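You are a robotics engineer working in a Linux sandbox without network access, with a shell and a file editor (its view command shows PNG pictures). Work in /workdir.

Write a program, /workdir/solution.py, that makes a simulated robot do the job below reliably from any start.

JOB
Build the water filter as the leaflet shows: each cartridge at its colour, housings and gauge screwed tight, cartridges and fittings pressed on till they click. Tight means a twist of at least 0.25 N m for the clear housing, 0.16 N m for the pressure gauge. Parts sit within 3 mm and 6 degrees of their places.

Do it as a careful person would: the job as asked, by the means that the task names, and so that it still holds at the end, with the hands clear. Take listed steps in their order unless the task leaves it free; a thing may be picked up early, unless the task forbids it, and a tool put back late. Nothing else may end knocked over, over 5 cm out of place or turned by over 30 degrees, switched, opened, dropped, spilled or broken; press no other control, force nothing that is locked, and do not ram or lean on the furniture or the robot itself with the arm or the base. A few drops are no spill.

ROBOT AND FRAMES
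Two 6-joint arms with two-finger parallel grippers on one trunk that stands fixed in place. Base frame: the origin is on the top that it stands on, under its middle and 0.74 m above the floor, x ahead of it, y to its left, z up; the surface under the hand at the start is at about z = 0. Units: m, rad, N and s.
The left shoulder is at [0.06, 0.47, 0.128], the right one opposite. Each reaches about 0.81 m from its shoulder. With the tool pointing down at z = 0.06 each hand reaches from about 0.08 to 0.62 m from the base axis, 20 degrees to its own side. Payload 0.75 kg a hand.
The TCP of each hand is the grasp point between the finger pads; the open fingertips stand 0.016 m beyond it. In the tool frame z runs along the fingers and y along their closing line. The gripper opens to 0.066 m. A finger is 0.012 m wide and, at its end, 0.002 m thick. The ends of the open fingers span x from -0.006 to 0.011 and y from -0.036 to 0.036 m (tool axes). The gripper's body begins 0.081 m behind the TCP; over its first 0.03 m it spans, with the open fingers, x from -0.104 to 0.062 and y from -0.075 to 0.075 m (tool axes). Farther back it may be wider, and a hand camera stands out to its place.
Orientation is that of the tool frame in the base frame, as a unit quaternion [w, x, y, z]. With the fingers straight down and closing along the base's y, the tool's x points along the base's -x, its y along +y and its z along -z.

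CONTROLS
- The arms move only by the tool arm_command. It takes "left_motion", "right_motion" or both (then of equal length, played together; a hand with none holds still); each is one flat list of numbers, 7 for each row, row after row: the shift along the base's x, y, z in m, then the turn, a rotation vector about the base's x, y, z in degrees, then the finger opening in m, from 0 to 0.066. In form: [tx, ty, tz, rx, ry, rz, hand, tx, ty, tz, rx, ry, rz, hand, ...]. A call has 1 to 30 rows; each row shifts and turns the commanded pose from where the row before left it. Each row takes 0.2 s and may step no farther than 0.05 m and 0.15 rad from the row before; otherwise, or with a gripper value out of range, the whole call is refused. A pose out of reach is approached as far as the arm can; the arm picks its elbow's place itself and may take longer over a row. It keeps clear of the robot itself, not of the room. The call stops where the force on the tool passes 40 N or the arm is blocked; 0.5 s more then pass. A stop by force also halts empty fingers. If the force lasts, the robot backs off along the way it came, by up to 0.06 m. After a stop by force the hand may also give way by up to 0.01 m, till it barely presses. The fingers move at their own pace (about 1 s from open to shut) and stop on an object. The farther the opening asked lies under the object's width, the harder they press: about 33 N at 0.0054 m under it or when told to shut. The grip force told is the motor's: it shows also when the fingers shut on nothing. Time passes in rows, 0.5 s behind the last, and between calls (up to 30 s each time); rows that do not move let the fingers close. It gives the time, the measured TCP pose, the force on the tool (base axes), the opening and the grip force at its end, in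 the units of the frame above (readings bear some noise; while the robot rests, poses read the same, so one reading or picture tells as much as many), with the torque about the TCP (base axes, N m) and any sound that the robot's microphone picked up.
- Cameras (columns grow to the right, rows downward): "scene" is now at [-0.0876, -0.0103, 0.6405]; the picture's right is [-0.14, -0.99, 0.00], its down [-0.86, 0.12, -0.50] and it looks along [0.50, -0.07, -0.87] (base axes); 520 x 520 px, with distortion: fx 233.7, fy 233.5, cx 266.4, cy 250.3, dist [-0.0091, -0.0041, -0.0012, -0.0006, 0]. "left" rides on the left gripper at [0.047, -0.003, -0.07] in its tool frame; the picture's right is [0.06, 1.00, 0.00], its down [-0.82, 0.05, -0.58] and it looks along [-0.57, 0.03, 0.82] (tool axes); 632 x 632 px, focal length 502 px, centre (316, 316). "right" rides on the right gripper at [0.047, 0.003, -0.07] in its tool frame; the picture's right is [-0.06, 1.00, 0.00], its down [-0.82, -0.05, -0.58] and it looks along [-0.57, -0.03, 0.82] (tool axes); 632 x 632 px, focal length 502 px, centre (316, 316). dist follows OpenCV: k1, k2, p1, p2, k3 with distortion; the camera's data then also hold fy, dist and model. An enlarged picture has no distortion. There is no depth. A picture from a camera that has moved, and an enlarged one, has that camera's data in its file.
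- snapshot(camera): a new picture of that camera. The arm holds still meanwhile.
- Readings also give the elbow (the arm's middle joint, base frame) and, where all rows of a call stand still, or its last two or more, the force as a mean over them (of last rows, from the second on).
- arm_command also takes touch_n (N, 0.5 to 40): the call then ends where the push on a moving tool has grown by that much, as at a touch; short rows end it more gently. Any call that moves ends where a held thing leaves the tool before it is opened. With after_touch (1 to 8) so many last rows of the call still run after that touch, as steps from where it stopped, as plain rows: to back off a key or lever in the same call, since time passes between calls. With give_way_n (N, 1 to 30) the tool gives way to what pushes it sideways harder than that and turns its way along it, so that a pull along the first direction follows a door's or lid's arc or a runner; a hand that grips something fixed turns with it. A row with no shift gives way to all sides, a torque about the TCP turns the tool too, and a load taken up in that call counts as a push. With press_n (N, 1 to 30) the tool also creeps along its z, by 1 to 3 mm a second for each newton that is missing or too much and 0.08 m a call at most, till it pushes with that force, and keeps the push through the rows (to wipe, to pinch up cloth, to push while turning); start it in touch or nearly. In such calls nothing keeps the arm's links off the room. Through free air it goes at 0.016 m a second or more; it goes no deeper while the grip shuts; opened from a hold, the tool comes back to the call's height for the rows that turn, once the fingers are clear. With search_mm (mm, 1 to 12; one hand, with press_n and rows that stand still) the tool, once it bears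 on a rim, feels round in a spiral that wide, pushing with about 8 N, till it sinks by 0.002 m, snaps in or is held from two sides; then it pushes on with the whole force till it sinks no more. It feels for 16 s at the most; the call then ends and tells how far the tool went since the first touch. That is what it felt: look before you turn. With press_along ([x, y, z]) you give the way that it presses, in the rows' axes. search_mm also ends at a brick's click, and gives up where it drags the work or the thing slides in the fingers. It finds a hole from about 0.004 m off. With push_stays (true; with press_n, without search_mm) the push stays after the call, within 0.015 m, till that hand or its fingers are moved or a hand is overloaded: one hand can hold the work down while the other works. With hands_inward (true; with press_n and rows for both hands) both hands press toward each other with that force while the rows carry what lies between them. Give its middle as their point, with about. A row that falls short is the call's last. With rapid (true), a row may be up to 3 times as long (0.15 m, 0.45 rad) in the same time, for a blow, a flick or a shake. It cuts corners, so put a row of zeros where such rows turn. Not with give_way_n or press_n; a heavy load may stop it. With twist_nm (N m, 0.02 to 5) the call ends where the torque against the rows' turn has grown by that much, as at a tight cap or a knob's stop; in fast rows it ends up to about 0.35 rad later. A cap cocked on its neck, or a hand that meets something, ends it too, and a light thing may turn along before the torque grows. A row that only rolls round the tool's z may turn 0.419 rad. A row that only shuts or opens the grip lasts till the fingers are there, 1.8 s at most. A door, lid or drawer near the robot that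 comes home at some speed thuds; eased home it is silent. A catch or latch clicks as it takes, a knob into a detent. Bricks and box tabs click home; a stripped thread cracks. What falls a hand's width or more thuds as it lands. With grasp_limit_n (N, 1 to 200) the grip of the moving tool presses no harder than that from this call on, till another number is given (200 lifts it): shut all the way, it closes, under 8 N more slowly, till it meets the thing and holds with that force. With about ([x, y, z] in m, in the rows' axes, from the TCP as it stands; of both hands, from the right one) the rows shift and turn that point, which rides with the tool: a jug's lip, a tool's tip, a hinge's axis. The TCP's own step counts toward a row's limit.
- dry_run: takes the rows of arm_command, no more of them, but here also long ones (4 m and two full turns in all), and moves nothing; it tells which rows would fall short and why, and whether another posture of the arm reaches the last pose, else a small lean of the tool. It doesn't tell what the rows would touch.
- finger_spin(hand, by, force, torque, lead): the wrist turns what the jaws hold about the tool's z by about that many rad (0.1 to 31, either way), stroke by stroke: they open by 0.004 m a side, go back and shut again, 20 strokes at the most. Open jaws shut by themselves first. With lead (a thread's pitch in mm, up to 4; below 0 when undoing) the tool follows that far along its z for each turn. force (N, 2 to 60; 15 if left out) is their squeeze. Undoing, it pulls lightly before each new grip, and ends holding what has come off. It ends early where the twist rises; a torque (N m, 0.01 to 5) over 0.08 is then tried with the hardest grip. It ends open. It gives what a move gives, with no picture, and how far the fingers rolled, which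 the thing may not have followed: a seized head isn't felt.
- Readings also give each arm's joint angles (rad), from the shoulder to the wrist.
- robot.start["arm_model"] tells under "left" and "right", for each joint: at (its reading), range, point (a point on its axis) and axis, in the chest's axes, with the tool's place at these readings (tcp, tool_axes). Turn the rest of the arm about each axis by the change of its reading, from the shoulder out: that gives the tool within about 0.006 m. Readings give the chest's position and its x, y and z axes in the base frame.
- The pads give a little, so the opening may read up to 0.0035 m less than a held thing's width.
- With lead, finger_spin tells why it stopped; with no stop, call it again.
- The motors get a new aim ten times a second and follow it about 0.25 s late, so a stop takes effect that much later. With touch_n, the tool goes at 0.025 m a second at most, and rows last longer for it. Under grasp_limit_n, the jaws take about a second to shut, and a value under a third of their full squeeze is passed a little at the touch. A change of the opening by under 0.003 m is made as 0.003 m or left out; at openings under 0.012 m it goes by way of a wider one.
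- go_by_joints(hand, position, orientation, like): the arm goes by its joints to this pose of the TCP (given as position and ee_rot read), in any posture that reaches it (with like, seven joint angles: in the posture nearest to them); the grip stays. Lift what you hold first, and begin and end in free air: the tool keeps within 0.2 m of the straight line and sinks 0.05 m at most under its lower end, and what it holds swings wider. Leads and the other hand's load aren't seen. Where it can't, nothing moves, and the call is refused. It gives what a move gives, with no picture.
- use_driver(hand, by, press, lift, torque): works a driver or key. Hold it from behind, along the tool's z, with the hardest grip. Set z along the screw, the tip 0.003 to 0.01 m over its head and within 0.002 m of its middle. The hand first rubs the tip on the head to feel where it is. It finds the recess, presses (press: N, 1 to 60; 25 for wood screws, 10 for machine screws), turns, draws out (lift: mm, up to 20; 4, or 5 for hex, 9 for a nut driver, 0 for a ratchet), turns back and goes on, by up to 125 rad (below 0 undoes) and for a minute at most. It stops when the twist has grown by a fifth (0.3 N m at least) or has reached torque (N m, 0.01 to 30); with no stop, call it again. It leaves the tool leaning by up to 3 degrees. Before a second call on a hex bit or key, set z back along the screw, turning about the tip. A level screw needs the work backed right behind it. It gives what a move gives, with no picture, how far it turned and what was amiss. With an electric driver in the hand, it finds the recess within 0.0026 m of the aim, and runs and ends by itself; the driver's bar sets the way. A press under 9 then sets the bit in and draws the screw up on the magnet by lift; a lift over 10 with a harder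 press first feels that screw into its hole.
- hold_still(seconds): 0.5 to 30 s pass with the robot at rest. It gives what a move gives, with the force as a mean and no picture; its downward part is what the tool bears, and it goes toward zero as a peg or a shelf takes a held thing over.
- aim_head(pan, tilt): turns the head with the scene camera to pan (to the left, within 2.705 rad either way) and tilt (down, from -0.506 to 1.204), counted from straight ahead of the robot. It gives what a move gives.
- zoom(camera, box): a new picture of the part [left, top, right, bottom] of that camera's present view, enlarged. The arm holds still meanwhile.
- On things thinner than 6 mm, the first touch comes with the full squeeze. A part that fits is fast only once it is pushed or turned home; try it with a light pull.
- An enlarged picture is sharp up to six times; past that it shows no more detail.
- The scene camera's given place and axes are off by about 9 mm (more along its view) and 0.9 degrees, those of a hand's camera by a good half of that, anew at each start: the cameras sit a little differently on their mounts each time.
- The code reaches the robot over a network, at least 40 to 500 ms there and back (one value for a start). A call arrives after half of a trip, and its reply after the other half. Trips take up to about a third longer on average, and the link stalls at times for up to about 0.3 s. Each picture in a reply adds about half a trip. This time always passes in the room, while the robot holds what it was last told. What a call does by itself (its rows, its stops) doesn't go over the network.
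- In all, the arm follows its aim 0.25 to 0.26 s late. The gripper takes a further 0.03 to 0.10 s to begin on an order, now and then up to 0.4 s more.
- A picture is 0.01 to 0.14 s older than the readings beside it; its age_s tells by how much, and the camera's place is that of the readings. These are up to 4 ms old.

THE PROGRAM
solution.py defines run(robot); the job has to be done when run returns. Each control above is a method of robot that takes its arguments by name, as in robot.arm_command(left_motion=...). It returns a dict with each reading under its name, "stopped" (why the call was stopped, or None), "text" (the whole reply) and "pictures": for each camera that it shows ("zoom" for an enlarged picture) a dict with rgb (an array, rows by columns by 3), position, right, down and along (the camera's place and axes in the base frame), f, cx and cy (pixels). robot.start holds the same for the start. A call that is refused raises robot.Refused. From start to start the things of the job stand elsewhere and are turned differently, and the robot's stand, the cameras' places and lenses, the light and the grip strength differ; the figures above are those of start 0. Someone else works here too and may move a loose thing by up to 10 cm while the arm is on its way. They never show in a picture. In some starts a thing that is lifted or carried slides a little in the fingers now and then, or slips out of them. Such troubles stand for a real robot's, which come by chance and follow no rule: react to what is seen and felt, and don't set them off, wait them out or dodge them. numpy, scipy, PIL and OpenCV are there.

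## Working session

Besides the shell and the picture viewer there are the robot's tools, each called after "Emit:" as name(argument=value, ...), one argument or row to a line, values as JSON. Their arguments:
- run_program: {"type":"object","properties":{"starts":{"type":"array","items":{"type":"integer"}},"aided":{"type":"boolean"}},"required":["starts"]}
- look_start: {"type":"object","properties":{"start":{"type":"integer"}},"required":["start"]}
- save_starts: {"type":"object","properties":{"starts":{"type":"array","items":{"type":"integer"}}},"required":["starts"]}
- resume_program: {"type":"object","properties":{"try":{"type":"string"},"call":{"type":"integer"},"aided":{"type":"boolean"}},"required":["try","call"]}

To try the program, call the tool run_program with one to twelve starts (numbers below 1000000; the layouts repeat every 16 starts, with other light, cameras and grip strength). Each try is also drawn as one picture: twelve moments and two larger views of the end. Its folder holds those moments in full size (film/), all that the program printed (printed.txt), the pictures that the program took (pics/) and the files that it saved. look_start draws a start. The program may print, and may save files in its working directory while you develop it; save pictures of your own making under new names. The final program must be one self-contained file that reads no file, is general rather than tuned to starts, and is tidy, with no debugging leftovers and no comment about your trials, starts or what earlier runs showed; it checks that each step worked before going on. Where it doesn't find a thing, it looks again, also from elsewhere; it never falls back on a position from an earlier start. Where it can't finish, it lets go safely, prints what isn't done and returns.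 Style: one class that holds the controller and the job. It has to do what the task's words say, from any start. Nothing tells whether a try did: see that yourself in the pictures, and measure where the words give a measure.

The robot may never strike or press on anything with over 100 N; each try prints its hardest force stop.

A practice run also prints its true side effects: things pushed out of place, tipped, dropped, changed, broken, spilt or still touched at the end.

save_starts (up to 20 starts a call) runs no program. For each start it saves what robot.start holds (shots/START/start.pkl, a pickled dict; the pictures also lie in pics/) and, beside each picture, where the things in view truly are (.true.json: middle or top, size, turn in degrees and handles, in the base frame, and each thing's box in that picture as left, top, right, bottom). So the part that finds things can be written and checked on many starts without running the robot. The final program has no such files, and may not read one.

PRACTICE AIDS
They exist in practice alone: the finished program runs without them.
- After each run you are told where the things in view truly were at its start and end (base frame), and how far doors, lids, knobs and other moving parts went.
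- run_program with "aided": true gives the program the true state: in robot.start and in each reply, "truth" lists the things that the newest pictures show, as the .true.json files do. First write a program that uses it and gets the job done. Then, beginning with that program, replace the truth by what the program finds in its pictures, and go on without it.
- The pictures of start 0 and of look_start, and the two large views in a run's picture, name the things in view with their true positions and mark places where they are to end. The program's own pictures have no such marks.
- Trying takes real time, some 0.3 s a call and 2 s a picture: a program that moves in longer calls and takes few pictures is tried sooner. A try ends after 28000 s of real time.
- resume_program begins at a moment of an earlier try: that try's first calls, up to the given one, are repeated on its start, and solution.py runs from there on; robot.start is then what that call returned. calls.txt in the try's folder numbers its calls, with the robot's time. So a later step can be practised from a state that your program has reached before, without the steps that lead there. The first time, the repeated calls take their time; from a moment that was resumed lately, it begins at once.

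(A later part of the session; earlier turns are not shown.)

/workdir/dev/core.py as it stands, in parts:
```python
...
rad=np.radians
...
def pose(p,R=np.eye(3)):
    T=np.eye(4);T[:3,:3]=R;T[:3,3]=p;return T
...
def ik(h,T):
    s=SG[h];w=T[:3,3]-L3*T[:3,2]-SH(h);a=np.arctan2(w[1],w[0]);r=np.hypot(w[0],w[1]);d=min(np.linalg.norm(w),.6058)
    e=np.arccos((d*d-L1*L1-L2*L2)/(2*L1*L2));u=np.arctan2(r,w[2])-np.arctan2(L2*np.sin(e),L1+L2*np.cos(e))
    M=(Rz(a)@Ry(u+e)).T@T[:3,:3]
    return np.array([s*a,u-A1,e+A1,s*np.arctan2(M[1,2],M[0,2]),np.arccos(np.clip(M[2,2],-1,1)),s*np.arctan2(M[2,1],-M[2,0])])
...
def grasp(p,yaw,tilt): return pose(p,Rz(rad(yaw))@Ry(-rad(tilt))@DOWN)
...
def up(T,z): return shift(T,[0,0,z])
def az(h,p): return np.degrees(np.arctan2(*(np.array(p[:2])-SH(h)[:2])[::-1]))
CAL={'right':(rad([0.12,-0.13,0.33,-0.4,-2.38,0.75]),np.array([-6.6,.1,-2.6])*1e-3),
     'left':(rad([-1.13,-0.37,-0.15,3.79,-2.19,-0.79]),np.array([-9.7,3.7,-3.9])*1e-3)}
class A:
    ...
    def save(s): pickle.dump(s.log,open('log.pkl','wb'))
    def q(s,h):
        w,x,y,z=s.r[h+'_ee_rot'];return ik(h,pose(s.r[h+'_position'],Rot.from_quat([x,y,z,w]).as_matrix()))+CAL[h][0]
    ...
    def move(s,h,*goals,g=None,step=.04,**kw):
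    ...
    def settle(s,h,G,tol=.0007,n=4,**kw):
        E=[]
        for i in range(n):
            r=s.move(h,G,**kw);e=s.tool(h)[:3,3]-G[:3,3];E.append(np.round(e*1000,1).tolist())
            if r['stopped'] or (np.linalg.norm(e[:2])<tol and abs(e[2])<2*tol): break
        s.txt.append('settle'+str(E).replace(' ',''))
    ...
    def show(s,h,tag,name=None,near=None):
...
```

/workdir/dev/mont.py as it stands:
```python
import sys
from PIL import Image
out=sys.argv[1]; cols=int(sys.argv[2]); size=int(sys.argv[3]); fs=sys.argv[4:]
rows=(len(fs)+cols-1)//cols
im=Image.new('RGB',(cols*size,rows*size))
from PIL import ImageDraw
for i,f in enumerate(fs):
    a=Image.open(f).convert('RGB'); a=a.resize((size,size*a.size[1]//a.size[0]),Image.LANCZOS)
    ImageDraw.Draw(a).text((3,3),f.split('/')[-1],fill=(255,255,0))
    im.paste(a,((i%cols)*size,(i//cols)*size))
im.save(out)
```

Emit:
resume_program(
  try="008_start4",
  call=107,
  aided=true,
)

```text
start 4: the program ran to its end; ended at 319 s after 59 calls; force stops 0; side effects: none; picture: runs/012_start4/film.png
truly, at the start (base frame, m): red seal ring middle [0.54, -0.013, 0.015], turned -93.0 degrees; red seal ring middle [0.536, -0.084, 0.015], turned -93.0 degrees; red seal ring middle [0.531, -0.156, 0.015], turned -93.0 degrees; white cartridge middle [0.331, 0.273, 0.044], turned -148.0 degrees; clear housing middle [0.207, -0.241, 0.064], turned -25.0 degrees; black cartridge middle [0.256, 0.207, 0.044], turned -44.0 degrees; clear housing middle [0.26, -0.343, 0.064], turned -61.0 degrees; green cartridge middle [0.445, 0.196, 0.044], turned 124.0 degrees; clear housing middle [0.498, -0.248, 0.064], turned -87.0 degrees; inlet elbow middle [0.207, 0.397, 0.018], turned -48.0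 degrees; blue knob middle [0.425, -0.465, 0.014], turned -32.0 degrees; swan neck spout middle [0.393, -0.311, 0.07], turned 117.0 degrees; yellow month wheel middle [0.185, 0.296, 0.007], turned -155.0 degrees; pressure gauge middle [0.479, 0.384, 0.017], turned -106.0 degrees; filter base middle [0.365, -0.05, 0.035], turned -90.0 degrees; ring rest middle [0.536, -0.084, 0.006], turned -93.0 degrees
truly, at the end (base frame, m): red seal ring middle [0.54, -0.013, 0.015], turned -93.0 degrees; red seal ring middle [0.387, -0.05, 0.05], turned -79.0 degrees; red seal ring middle [0.385, -0.133, 0.049], turned -53.0 degrees; white cartridge middle [0.331, 0.273, 0.044], turned -148.0 degrees; clear housing middle [0.207, -0.241, 0.064], turned -25.0 degrees; black cartridge middle [0.256, 0.207, 0.044], turned -44.0 degrees; clear housing middle [0.26, -0.343, 0.064], turned -61.0 degrees; green cartridge middle [0.445, 0.196, 0.044], turned 124.0 degrees; clear housing middle [0.498, -0.248, 0.064], turned -87.0 degrees; inlet elbow middle [0.4, 0.116, 0.052], turned -91.0 degrees; blue knob middle [0.327, -0.202, 0.047], turned 12.0 degrees; swan neck spout middle [0.393, -0.311, 0.07], turned 117.0 degrees; yellow month wheel middle [0.319, -0.05, 0.04], turned -164.0 degrees; pressure gauge middle [0.327, 0.102, 0.05], turned -147.0 degrees; filter base middle [0.365, -0.05, 0.035], turned -90.0 degrees; ring rest middle [0.535, -0.085, 0.006], turned -93.0 degrees
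6 at [ 529.3 -131.4   29.1] F [0.8, 0.8, 0.8] w 0.0225 0.0  settle[[1.8,1.5,4.0],[0.1,-0.8,0.5]]
8 shut [ 528.1 -132.1   27.2] F [1.4, 0.5, 0.7] w 0.0055 29.4 TRUE [0.53, -0.157, 0.015] y-96.0 t0 
10 lift [ 533.1 -128.1  167.8] F [-5.3, -4.5, -0.1] w 0.0055 28.9 TRUE [0.534, -0.153, 0.155] y-96.0 t0 
15 over [ 370.4 -119.3   71.5] F [-1.4, -0.9, 0.5] w 0.0055 28.7 TRUE [0.386, -0.135, 0.056] y-56.0 t7 settle[[0.1,-1.5,0.3],[1.2,-0.4,-0.8],[-0.3,-0.6,-0.9]]
17 hook [ 369.2 -116.2   67.9] F [-0.2, -0.3, 5.0] w 0.0055 28.9 TRUE [0.385, -0.132, 0.052] y-56.0 t7 
19 open [ 363.9 -110.8   68.2] F [-0.6, 2.1, 2.7] w 0.0192 0.1 TRUE [0.385, -0.132, 0.053] y-56.0 t7 
25 at [520.1 -64.2  28.5] F [-5.6, -4.8, -0.1] w 0.0225 0.1  settle[[-2.5,0.3,-1.1],[-1.5,0.3,-2.3],[-0.2,-0.2,-0.4]]
27 shut [520.4 -64.6  28.5] F [-5.9, -4.2, -0.3] w 0.0055 29.1 TRUE [0.536, -0.085, 0.015] y-94.0 t1 
29 lift [524.6 -60.8 170.1] F [-3.9, -2.6, -1.3] w 0.0055 29.3 TRUE [0.539, -0.081, 0.157] y-94.0 t1 
35 over [370.5 -36.7  73.6] F [2.0, 2.2, -1.2] w 0.0055 29.5 TRUE [0.389, -0.051, 0.058] y-79.0 t6 settle[[-0.5,-2.2,-2.4],[-1.3,-1.3,-1.4],[1.0,0.3,-0.3],[1.0,0.4,-0.2]]
37 hook [369.4 -35.6  69.3] F [-0.7, -3.3, 6.4] w 0.0055 29.5 TRUE [0.388, -0.05, 0.055] y-80.0 t4 
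39 open [368.  -34.2  69.4] F [-0.3, 0.4, 0.6] w 0.0195 0.0 TRUE [0.387, -0.05, 0.05] y-79.0 t24 
46 at [555.1 -32.7  29.9] F [-0.5, 1.0, -1.5] w 0.0225 0.1  settle[[2.2,2.1,4.7],[-0.5,0.8,-4.8],[-2.4,-0.3,-5.4],[-0.0,0.9,1.0]]
48 shut [556.8 -33.2  33.8] F [-0.6, 0.1, -1.0] w 0.0 22.8 TRUE [0.54, -0.013, 0.015] y-93.0 t0 
50 lift [551.2 -39.5 189.5] F [-2.7, -0.5, 0.6] w 0.0 22.4 TRUE [0.54, -0.013, 0.015] y-93.0 t0 
54 over [401.5  20.3  78.2] F [0.4, -0.5, 0.2] w 0.0 22.5 TRUE [0.387, -0.05, 0.05] y-79.0 t24 settle[[1.8,-0.1,1.8],[-0.7,0.3,-1.0]]
56 hook [405.2  15.6  65.8] F [0.2, 1.8, 1.3] w 0.0 22.3 TRUE [0.387, -0.05, 0.05] y-79.0 t24 
58 open [409.9  11.9  65. ] F [-0.1, -1.7, 2.4] w 0.0198 0.0 TRUE [0.387, -0.05, 0.05] y-79.0 t24
```

```bash
cd /workdir; R=$(ls -d runs/* | tail -1); head -6 $R/printed.txt | cut -c1-300; python3 dev/mont.py dev/a.png 5 360 $R/[01]*.png
```

```text
6 at [ 529.3 -131.4   29.1] F [0.8, 0.8, 0.8] w 0.0225 0.0  settle[[1.8,1.5,4.0],[0.1,-0.8,0.5]]
8 shut [ 528.1 -132.1   27.2] F [1.4, 0.5, 0.7] w 0.0055 29.4 TRUE [0.53, -0.157, 0.015] y-96.0 t0 
10 lift [ 533.1 -128.1  167.8] F [-5.3, -4.5, -0.1] w 0.0055 28.9 TRUE [0.534, -0.153, 0.155] y-96.0 t0 
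15 over [ 370.4 -119.3   71.5] F [-1.4, -0.9, 0.5] w 0.0055 28.7 TRUE [0.386, -0.135, 0.056] y-56.0 t7 settle[[0.1,-1.5,0.3],[1.2,-0.4,-0.8],[-0.3,-0.6,-0.9]]
17 hook [ 369.2 -116.2   67.9] F [-0.2, -0.3, 5.0] w 0.0055 28.9 TRUE [0.385, -0.132, 0.052] y-56.0 t7 
19 open [ 363.9 -110.8   68.2] F [-0.6, 2.1, 2.7] w 0.0192 0.1 TRUE [0.385, -0.132, 0.053] y-56.0 t7 
```

View /workdir/dev/a.png

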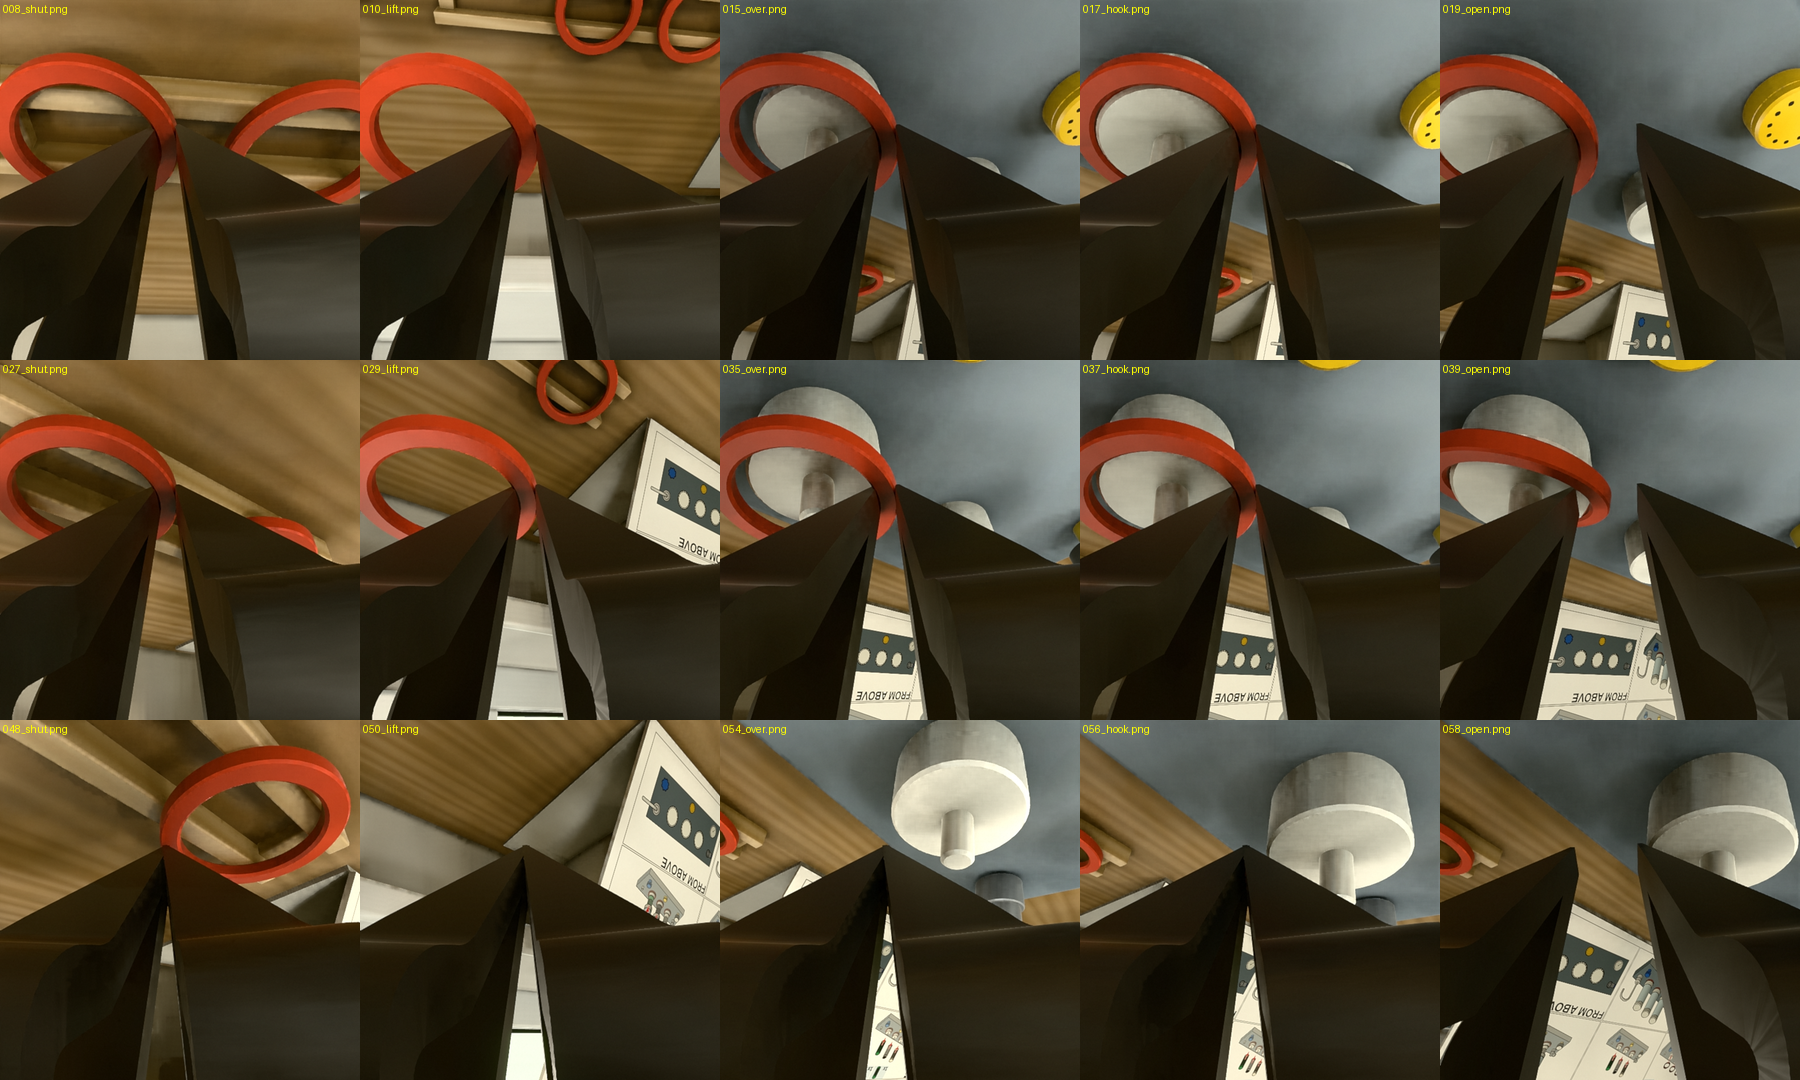

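```bash
cd /workdir; ls runs/012_start4/film; python3 dev/mont.py dev/b.png 4 450 runs/004_start4/z*.png
```

```text
00_243s.png
01_257s.png
02_257s.png
03_271s.png
04_271s.png
05_286s.png
06_286s.png
07_301s.png
08_301s.png
09_319s.png
10_319s.png
11_319s.png
```

View /workdir/dev/b.png

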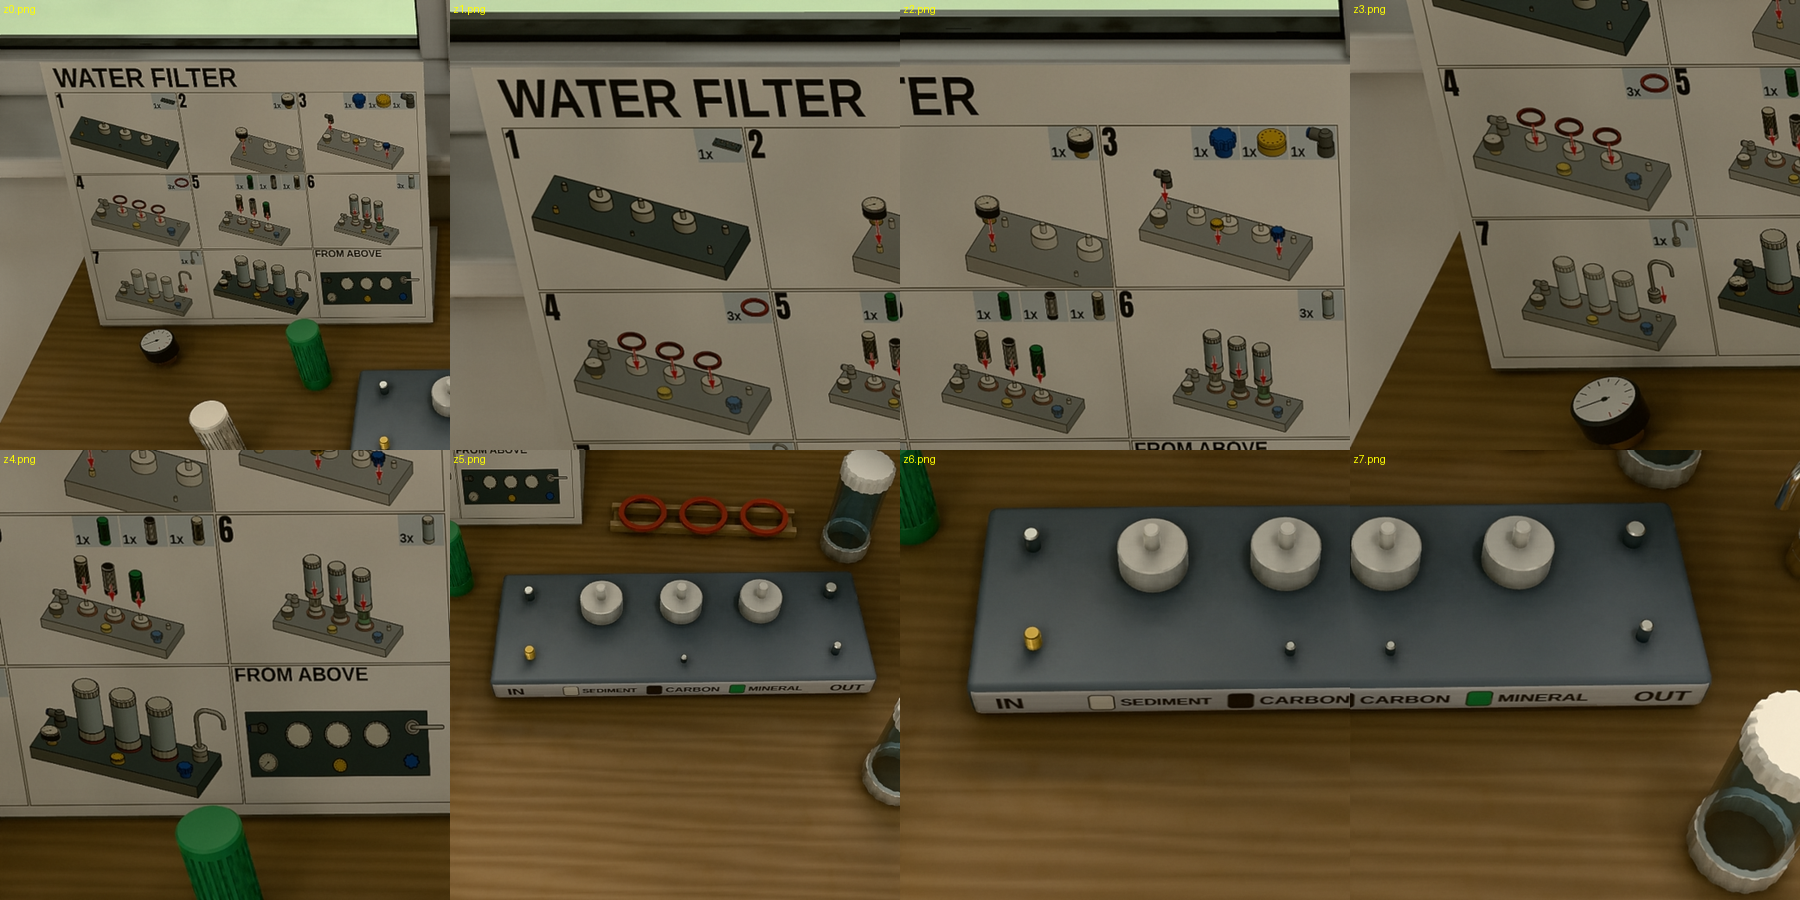

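View /workdir/runs/012_start4/film.png

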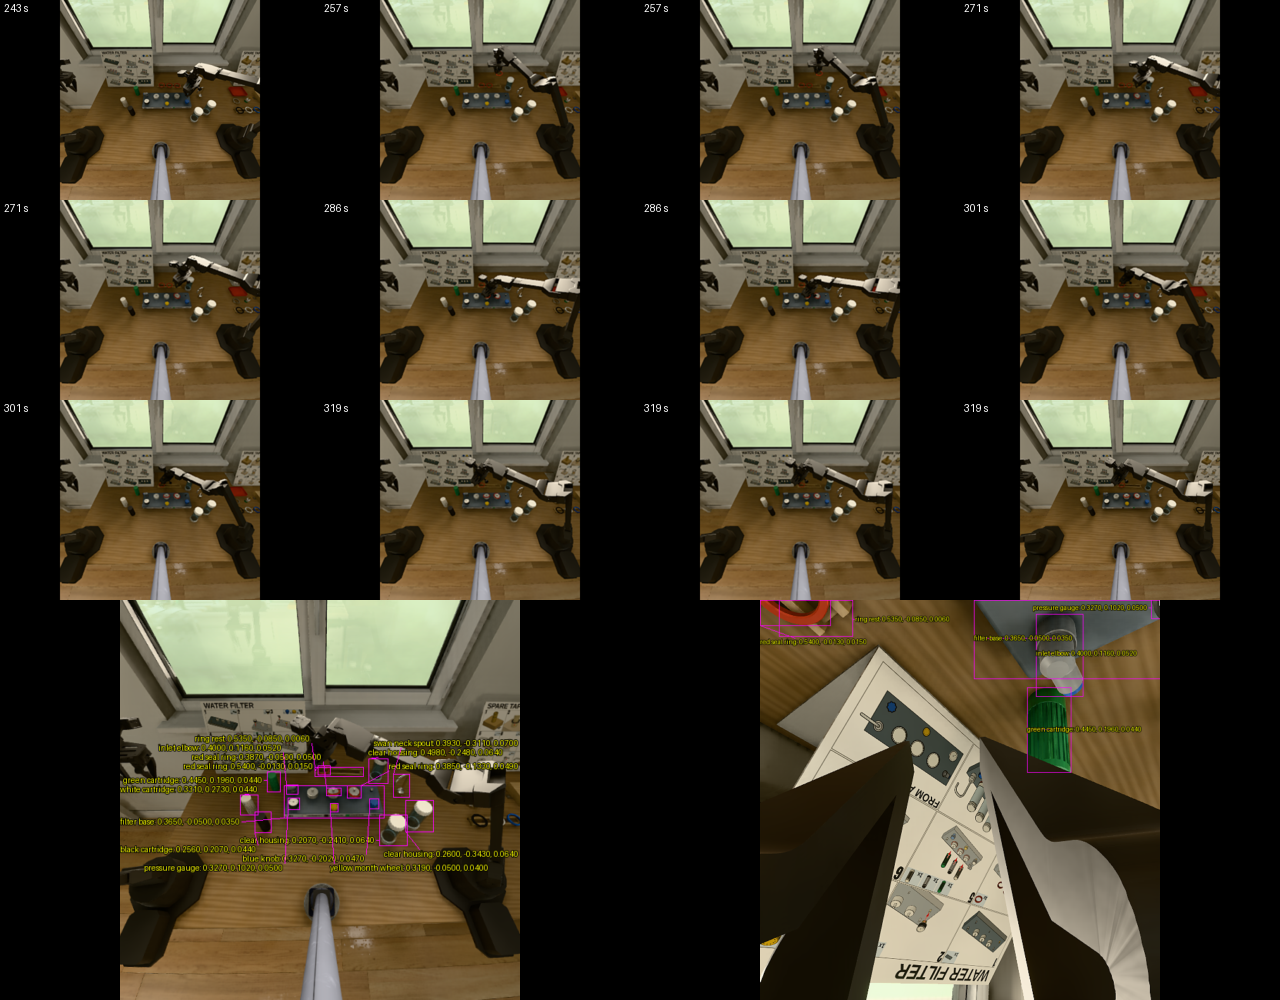

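```bash
cd /workdir; tail -1 runs/012_start4/calls.txt; cat > dev/test.py <<'EOF'
def about(T,c,w):
    M=Rot.from_rotvec(w).as_matrix(); return pose(c+M@(T[:3,3]-c),M@T[:3,:3])
def run(robot):
    b=A(robot)
    base=np.array([.365,-.05,0])
    h='right'; name='red seal ring'
    for sy,yaws in [(-.082,[45]),(0,[140,50])]:
      for yaw in yaws:
        s=base+[.02,sy,.053]; G=grasp(s+[0,0,.016],yaw,0)
        b.move(h,up(G,.06),g=.047); b.show(h,'look',name,s)
        b.settle(h,up(G,.016),step=.01,tol=.0008)
        for dz in(.005,-.002,-.009,-.016):
            b.move(h,up(G,dz),step=.003); b.show(h,'push',name,s)
            if b.r[h+'_ft_force'][2]>12: break
        b.move(h,up(G,.06)); b.show(h,'end',name,s)
    b.save()
EOF
cat dev/core.py dev/test.py > solution.py
```

```text
166 319.1 s arm_command
```

Emit:
resume_program(
  try="012_start4",
  call=166,
  aided=true,
)

```text
start 4: the program ran to its end; ended at 369 s after 46 calls; force stops 0; side effects: none; picture: runs/013_start4/film.png
truly, at the start (base frame, m): red seal ring middle [0.54, -0.013, 0.015], turned -93.0 degrees; red seal ring middle [0.536, -0.084, 0.015], turned -93.0 degrees; red seal ring middle [0.531, -0.156, 0.015], turned -93.0 degrees; white cartridge middle [0.331, 0.273, 0.044], turned -148.0 degrees; clear housing middle [0.207, -0.241, 0.064], turned -25.0 degrees; black cartridge middle [0.256, 0.207, 0.044], turned -44.0 degrees; clear housing middle [0.26, -0.343, 0.064], turned -61.0 degrees; green cartridge middle [0.445, 0.196, 0.044], turned 124.0 degrees; clear housing middle [0.498, -0.248, 0.064], turned -87.0 degrees; inlet elbow middle [0.207, 0.397, 0.018], turned -48.0 degrees; blue knob middle [0.425, -0.465, 0.014], turned -32.0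 degrees; swan neck spout middle [0.393, -0.311, 0.07], turned 117.0 degrees; yellow month wheel middle [0.185, 0.296, 0.007], turned -155.0 degrees; pressure gauge middle [0.479, 0.384, 0.017], turned -106.0 degrees; filter base middle [0.365, -0.05, 0.035], turned -90.0 degrees; ring rest middle [0.536, -0.084, 0.006], turned -93.0 degrees
truly, at the end (base frame, m): red seal ring middle [0.54, -0.013, 0.015], turned -93.0 degrees; red seal ring middle [0.39, -0.045, 0.05], turned -78.0 degrees; red seal ring middle [0.385, -0.132, 0.036], turned -54.0 degrees; white cartridge middle [0.331, 0.273, 0.044], turned -148.0 degrees; clear housing middle [0.207, -0.241, 0.064], turned -25.0 degrees; black cartridge middle [0.256, 0.207, 0.044], turned -44.0 degrees; clear housing middle [0.26, -0.343, 0.064], turned -61.0 degrees; green cartridge middle [0.445, 0.196, 0.044], turned 124.0 degrees; clear housing middle [0.498, -0.248, 0.064], turned -87.0 degrees; inlet elbow middle [0.4, 0.116, 0.052], turned -91.0 degrees; blue knob middle [0.327, -0.202, 0.047], turned 12.0 degrees; swan neck spout middle [0.393, -0.311, 0.07], turned 117.0 degrees; yellow month wheel middle [0.319, -0.05, 0.04], turned -164.0 degrees; pressure gauge middle [0.327, 0.102, 0.05], turned -147.0 degrees; filter base middle [0.365, -0.05, 0.035], turned -90.0 degrees; ring rest middle [0.535, -0.085, 0.006], turned -93.0 degrees
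2 look [ 384.5 -131.2  126.3] F [3.8, 3.4, 0.6] w 0.047 0.1 TRUE [0.385, -0.133, 0.049] y-53.0 t16 
8 push [ 387.2 -129.7   77.6] F [0.9, 0.3, 1.6] w 0.047 0.0 TRUE [0.385, -0.133, 0.049] y-53.0 t16 settle[[-0.1,1.1,4.1],[-0.7,-0.6,0.7],[-0.9,-1.3,-2.4],[-0.9,-1.3,-1.4]]
10 push [ 384.9 -131.4   68.1] F [-1.7, 0.3, 2.5] w 0.047 0.3 TRUE [0.385, -0.132, 0.048] y-54.0 t16 
12 push [ 384.3 -130.8   65.7] F [1.2, -0.1, 8.6] w 0.047 0.5 TRUE [0.385, -0.132, 0.048] y-55.0 t17 
14 push [ 384.6 -132.    51.6] F [-0.4, 0.3, 13.2] w 0.047 0.1 TRUE [0.385, -0.132, 0.036] y-55.0 t0 
16 end [ 385.2 -134.1  119. ] F [-0.7, 0.9, -1.9] w 0.047 0.0 TRUE [0.385, -0.132, 0.036] y-54.0 t0 
18 look [387.1 -49.8 132.4] F [-4.6, -5.8, -1.5] w 0.047 0.1 TRUE [0.387, -0.05, 0.05] y-79.0 t24 
24 push [385.9 -50.9  77. ] F [0.1, 0.6, 1.2] w 0.047 0.1 TRUE [0.387, -0.05, 0.05] y-79.0 t24 settle[[-0.4,-1.4,-5.2],[-1.1,-1.1,-0.8],[-0.0,0.9,2.2],[0.9,1.0,2.2]]
26 push [382.4 -50.7  67. ] F [-0.7, -0.6, 3.8] w 0.0475 1.2 TRUE [0.389, -0.05, 0.053] y-81.0 t8 
28 push [385.3 -50.4  58.3] F [-1.2, -1.1, 0.7] w 0.047 0.1 TRUE [0.39, -0.048, 0.051] y-81.0 t27 
30 push [385.7 -49.6  53.5] F [0.7, 0.5, 8.6] w 0.0462 0.1 TRUE [0.389, -0.047, 0.05] y-78.0 t31 
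32 end [383.5 -47.2 120. ] F [-0.2, 0.0, -2.2] w 0.047 0.1 TRUE [0.389, -0.047, 0.05] y-78.0 t31 
34 look [386.2 -51.5 142.9] F [-4.7, -5.8, -2.2] w 0.047 0.1 TRUE [0.389, -0.047, 0.05] y-78.0 t31 
40 push [386.4 -50.1  77.9] F [0.6, 2.1, 1.7] w 0.047 0.1 TRUE [0.389, -0.047, 0.05] y-78.0 t31 settle[[-0.5,2.2,-4.2],[-0.8,-1.8,-5.9],[1.0,0.6,0.6],[-0.4,-0.8,0.9]]
42 push [383.7 -49.8  71.3] F [-0.5, -1.6, 9.2] w 0.047 0.0 TRUE [0.389, -0.045, 0.053] y-82.0 t12 
44 push [384.2 -49.7  71.2] F [-5.1, -6.8, 22.3] w 0.047 0.1 TRUE [0.39, -0.045, 0.053] y-81.0 t13 
46 end [386.  -50.3 113.2] F [-5.2, -5.3, -1.5] w 0.047 0.0 TRUE [0.39, -0.045, 0.05] y-78.0 t32
```

```bash
cd /workdir; R=$(ls -d runs/* | tail -1); python3 dev/mont.py dev/a.png 5 360 $R/[01]*.png
```

```text
(no output)
```

View /workdir/dev/a.png

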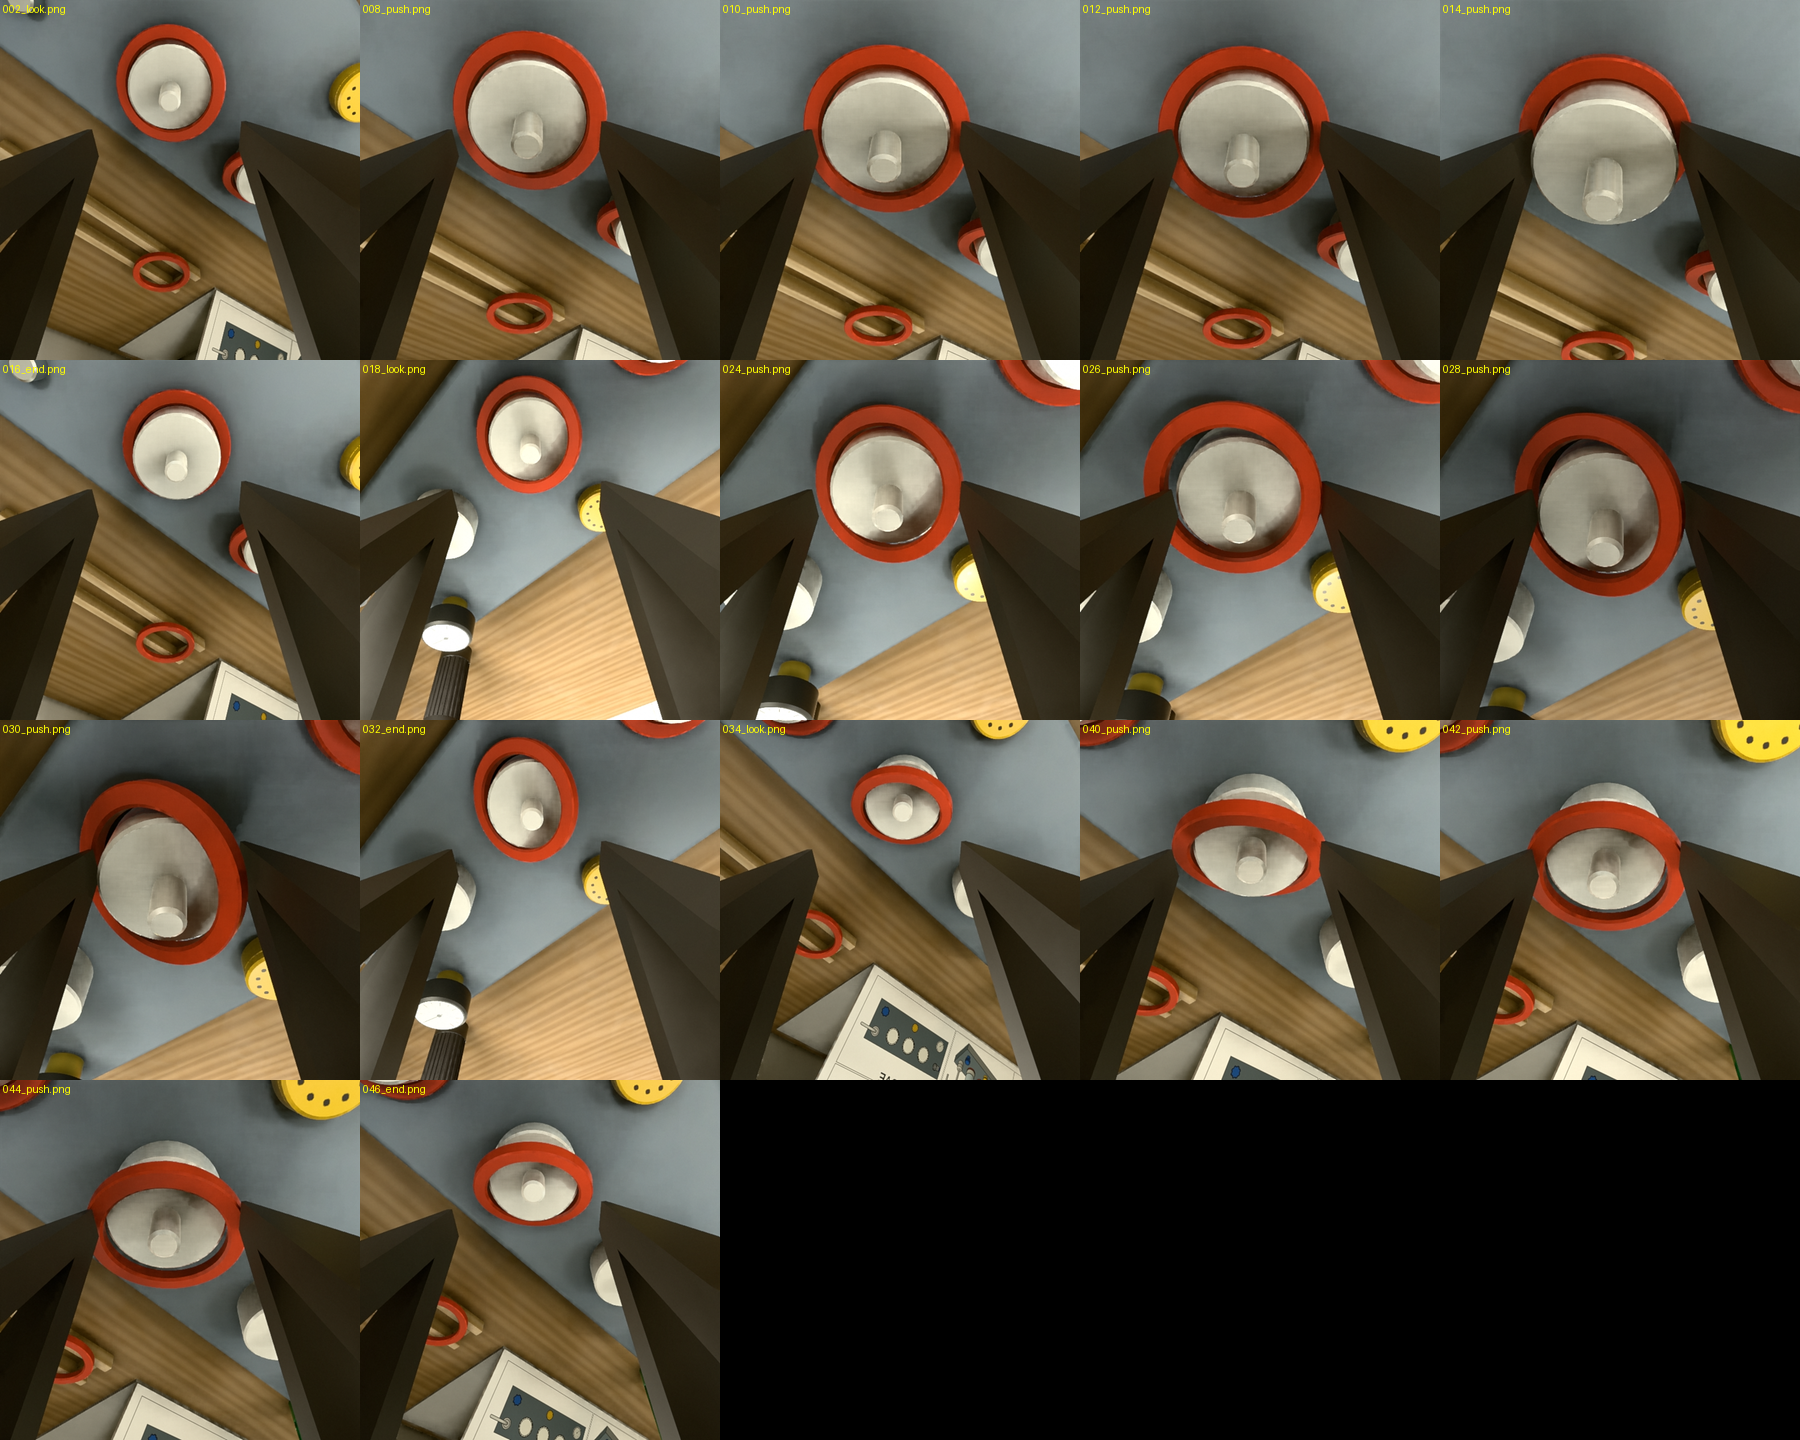

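```bash
cd /workdir
sed -i 's/\[-6.6,.1,-2.6\]/[-6.6,.1,0]/; s/\[-9.7,3.7,-3.9\]/[-9.7,3.7,-1.3]/' dev/core.py
cat > dev/lag.py <<'EOF'
import sys; sys.path.insert(0,'dev')
from core import *
log=pickle.load(open(sys.argv[1]+'/log.pkl','rb')); h='right'; C=None
for n,name,kw,d in log:
    if name!='arm_command' or h+'_motion' not in kw: continue
    w,x,y,z=d[h+'_ee_rot'];T=pose(d[h+'_position'],Rot.from_quat([x,y,z,w]).as_matrix()); q=ik(h,T)
    if d['stopped']: C=T.copy(); qp=q; continue
    if C is None: continue
    rows=np.reshape(kw[h+'_motion'],(-1,7)); q0=ik(h,C)
    for r in rows:
        ql=ik(h,C); C[:3,3]+=r[:3]; C[:3,:3]=Rot.from_rotvec(rad(r[3:6])).as_matrix()@C[:3,:3]
    qc=ik(h,C)
    print(n,len(rows),np.degrees(q[1:3]).round(0),'dq',np.degrees(q-qp)[:5].round(1),'lag',np.degrees(qc-q).round(2)[:5]); qp=q
EOF
python3 dev/lag.py runs/011_start4
```

```text
5 3 [37. 65.] dq [ 0.   0.  -0.1  0.   0.1] lag [-0.01 -0.01  0.06 -0.   -0.07]
7 5 [37. 58.] dq [-0.4  0.1 -7.9 -1.  13.2] lag [-0.22 -0.69 -0.4  -0.09  0.05]
9 6 [15. 91.] dq [ 12.4 -22.   33.8  -2.4 -14.9] lag [ 0.4  -1.08  1.15 -0.1  -0.87]
10 4 [17. 96.] dq [ 0.5  1.7  5.   0.7 -6.5] lag [ 0.32  0.87  0.69  0.31 -0.83]
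11 5 [19. 97.] dq [ 0.1  1.9  0.9 -0.  -2.4] lag [-0.02  0.88  0.39  0.57 -0.55]
12 1 [19. 97.] dq [-0.   0.1 -0.3  0.1  0.3] lag [-0.23  0.37 -0.25  0.75 -0.07]
13 1 [19. 97.] dq [-0.3  0.  -0.1  0.4  0.1] lag [-0.1  -0.47  0.01  0.58 -0.68]
15 24 [19. 98.] dq [ 0.2  0.3  1.4  0.1 -2.2] lag [-0.09  0.97 -0.63  0.39 -0.33]
17 3 [18. 96.] dq [-0.1 -0.8 -2.7 -0.5  4.5] lag [-0.17 -0.79 -0.32  0.09 -0.19]
18 3 [18. 96.] dq [ 0.1 -0.   0.8  0.1 -2.5] lag [ 0.03  0.99  0.45  0.62 -0.63]
19 2 [19. 97.] dq [ 0.   0.6  0.3  0.4 -0.2] lag [0.01 1.1  0.24 0.39 0.17]
20 1 [19. 96.] dq [-0.   0.4 -0.5 -0.3  1.2] lag [-0.02  0.84 -0.08  0.03 -0.62]
21 1 [19. 97.] dq [ 0.  -0.   0.4 -0.  -1.4] lag [ 0.   -0.47  0.5   0.33 -0.67]
23 24 [19. 98.] dq [ 0.1  0.   1.2 -0.2 -1.3] lag [-0.19  1.14 -0.75  0.83 -0.3 ]
25 3 [19. 96.] dq [-0.3 -0.8 -2.3  0.5  4.3] lag [-0.21 -0.74 -0.31  0.46 -0.26]
26 3 [18. 97.] dq [ 0.4 -0.1  1.9 -0.4 -2.9] lag [-0.03  0.52  0.21  0.21 -0.57]
28 24 [19. 98.] dq [-0.2  0.8  0.5  0.5 -1.7] lag [ 0.04  0.82 -0.38  0.32 -0.13]
30 3 [20. 98.] dq [ 0.1  0.5  0.5 -0.1 -0.3] lag [-0.16  1.23  0.09  0.35 -0.27]
31 2 [20. 98.] dq [ 0.   0.2 -0.  -0.1  0.1] lag [-0.19  1.05  0.13  0.48 -0.35]
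32 4 [15. 91.] dq [-0.1 -4.4 -7.2 -1.1 12.1] lag [-0.29 -0.77 -0.38  0.48  0.09]
34 6 [40. 51.] dq [ -8.8  24.9 -40.1   7.9   6.8] lag [-0.16  0.43 -0.26  0.42  0.15]
35 5 [43. 61.] dq [  0.1   2.9  10.    1.5 -12.7] lag [ 0.05  0.54  0.51  0.31 -0.22]
36 4 [45. 63.] dq [ 0.1  1.3  2.1  0.4 -2.9] lag [-0.04  0.74 -0.04  0.37  0.11]
37 1 [45. 63.] dq [ 0.   0.2 -0.2  0.1  0.3] lag [-0.34  0.76 -1.    0.37  0.71]
38 1 [45. 62.] dq [-0.2  0.1 -0.4 -0.   0.4] lag [-0.29  0.67 -0.91  0.41  0.36]
39 1 [45. 63.] dq [-0.1 -0.   0.1  0.1 -0.4] lag [-0.05 -0.5  -0.21  0.37 -0.12]
40 3 [45. 63.] dq [-0.  -0.   0.2  0.1 -0.6] lag [-0.04 -0.46 -0.39  0.26  0.46]
42 7 [42. 51.] dq [  0.   -2.6 -11.4  -2.2  15.2] lag [ 0.11 -1.88  0.14 -0.24  0.05]
44 6 [21. 85.] dq [ 14.8 -21.6  34.   -6.3 -16.5] lag [ 0.15 -1.48  1.39  0.65 -1.11]
45 4 [22. 91.] dq [-0.   1.5  5.3  2.8 -7.3] lag [-0.15  0.85  0.59  0.64 -0.59]
46 6 [24. 92.] dq [-0.   2.   1.1 -0.4 -1.9] lag [-0.27  0.81  0.17  0.7  -0.33]
47 1 [24. 91.] dq [-0.   0.1 -0.5  0.4  0.4] lag [-0.38 -0.23 -0.37  0.91  0.09]
48 1 [24. 91.] dq [-0.1 -0.  -0.1 -0.  -0. ] lag [-0.34 -0.53  0.47  0.59 -0.55]
50 24 [25. 92.] dq [ 0.1  0.4  1.2  0.2 -2.1] lag [-0.29  0.79 -0.56  0.84  0.07]
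52 3 [24. 90.] dq [-0.2 -0.5 -2.8 -0.6  4.5] lag [-0.08 -1.05 -0.38  0.31  0.2 ]
53 2 [24. 90.] dq [ 0.1 -0.1  0.6  0.1 -2. ] lag [-0.04  0.73  0.46  0.91 -0.48]
54 2 [24. 90.] dq [ 0.   0.5  0.3  0.2 -0.4] lag [-0.09  0.98  0.25  0.92 -0.22]
56 24 [25. 91.] dq [-0.1  0.9  0.7  0.4 -1.6] lag [-0.07  1.07 -0.63  0.77  0.27]
58 2 [26. 92.] dq [0.2 0.4 0.4 0.1 0. ] lag [ 0.06  0.96  0.36  0.9  -0.53]
59 2 [26. 92.] dq [ 0.   0.1 -0.  -0.   0.1] lag [ 0.05  0.81  0.38  0.93 -0.59]
60 5 [21. 86.] dq [-0.  -4.8 -6.  -1.9 10.5] lag [-0.01 -1.03 -0.46  0.4   0.25]
62 6 [46. 44.] dq [-10.2  25.2 -41.7   8.9   8.5] lag [-0.43 -0.11  0.26  0.73  0.17]
63 5 [48. 56.] dq [ -0.6   1.5  12.4   4.  -13.2] lag [-0.15  1.01 -0.86 -0.04  0.7 ]
64 4 [51. 56.] dq [ 0.3  2.7 -0.7 -0.3 -1.4] lag [ 0.09  0.84 -1.42  0.28  0.73]
65 1 [51. 55.] dq [ 0.1  0.  -0.   0.2  0.4] lag [ 0.01 -0.47 -0.63  0.42  0.51]
66 1 [51. 55.] dq [-0.   0.1 -0.   0.4  0. ] lag [-0.27 -0.78 -0.47  0.17  0.  ]
67 1 [51. 55.] dq [-0.1 -0.   0.  -0.4 -0.2] lag [-0.26 -1.04 -0.36 -0.04 -0.12]
68 3 [51. 56.] dq [ 0.  -0.1  0.3 -0.4 -0.9] lag [-0.27 -0.93 -0.65  0.35  0.74]
70 7 [48. 43.] dq [ -0.1  -2.6 -12.5  -3.4  15.1] lag [ 0.02 -2.13  0.45  0.39  0.19]
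72 7 [28. 78.] dq [ 16.2 -20.2  34.3  -9.  -18.4] lag [-0.03 -1.42  0.95  0.92 -0.57]
73 4 [30. 82.] dq [-0.2  2.   4.2  2.2 -6.5] lag [-0.3   0.51  0.47  1.49 -0.05]
74 5 [31. 82.] dq [-0.2  1.7  0.7  1.4 -1.4] lag [-0.15  0.75  0.08  0.64  0.  ]
75 1 [32. 82.] dq [ 0.1  0.1 -0.  -1.4  0. ] lag [ 0.13  0.84 -0.94  0.79  0.32]
76 1 [32. 82.] dq [ 0.   0.3 -0.5  0.7  0.3] lag [ 0.17  0.68 -0.76  1.05  0.16]
78 24 [33. 82.] dq [ 0.4  0.7  0.5 -0.1 -1.8] lag [-0.32  0.57 -0.46  1.37  0.15]
80 2 [33. 83.] dq [-0.5  0.4  0.3  1.  -0.2] lag [-0.22  0.57  0.54  1.25 -0.35]
81 2 [33. 83.] dq [-0.   0.   0.1  0.2  0. ] lag [-0.18  0.54  0.46  1.1  -0.39]
82 5 [29. 77.] dq [ 0.1 -4.3 -6.  -3.4 11. ] lag [ 0.15 -1.49  0.06  0.54 -0.35]
```

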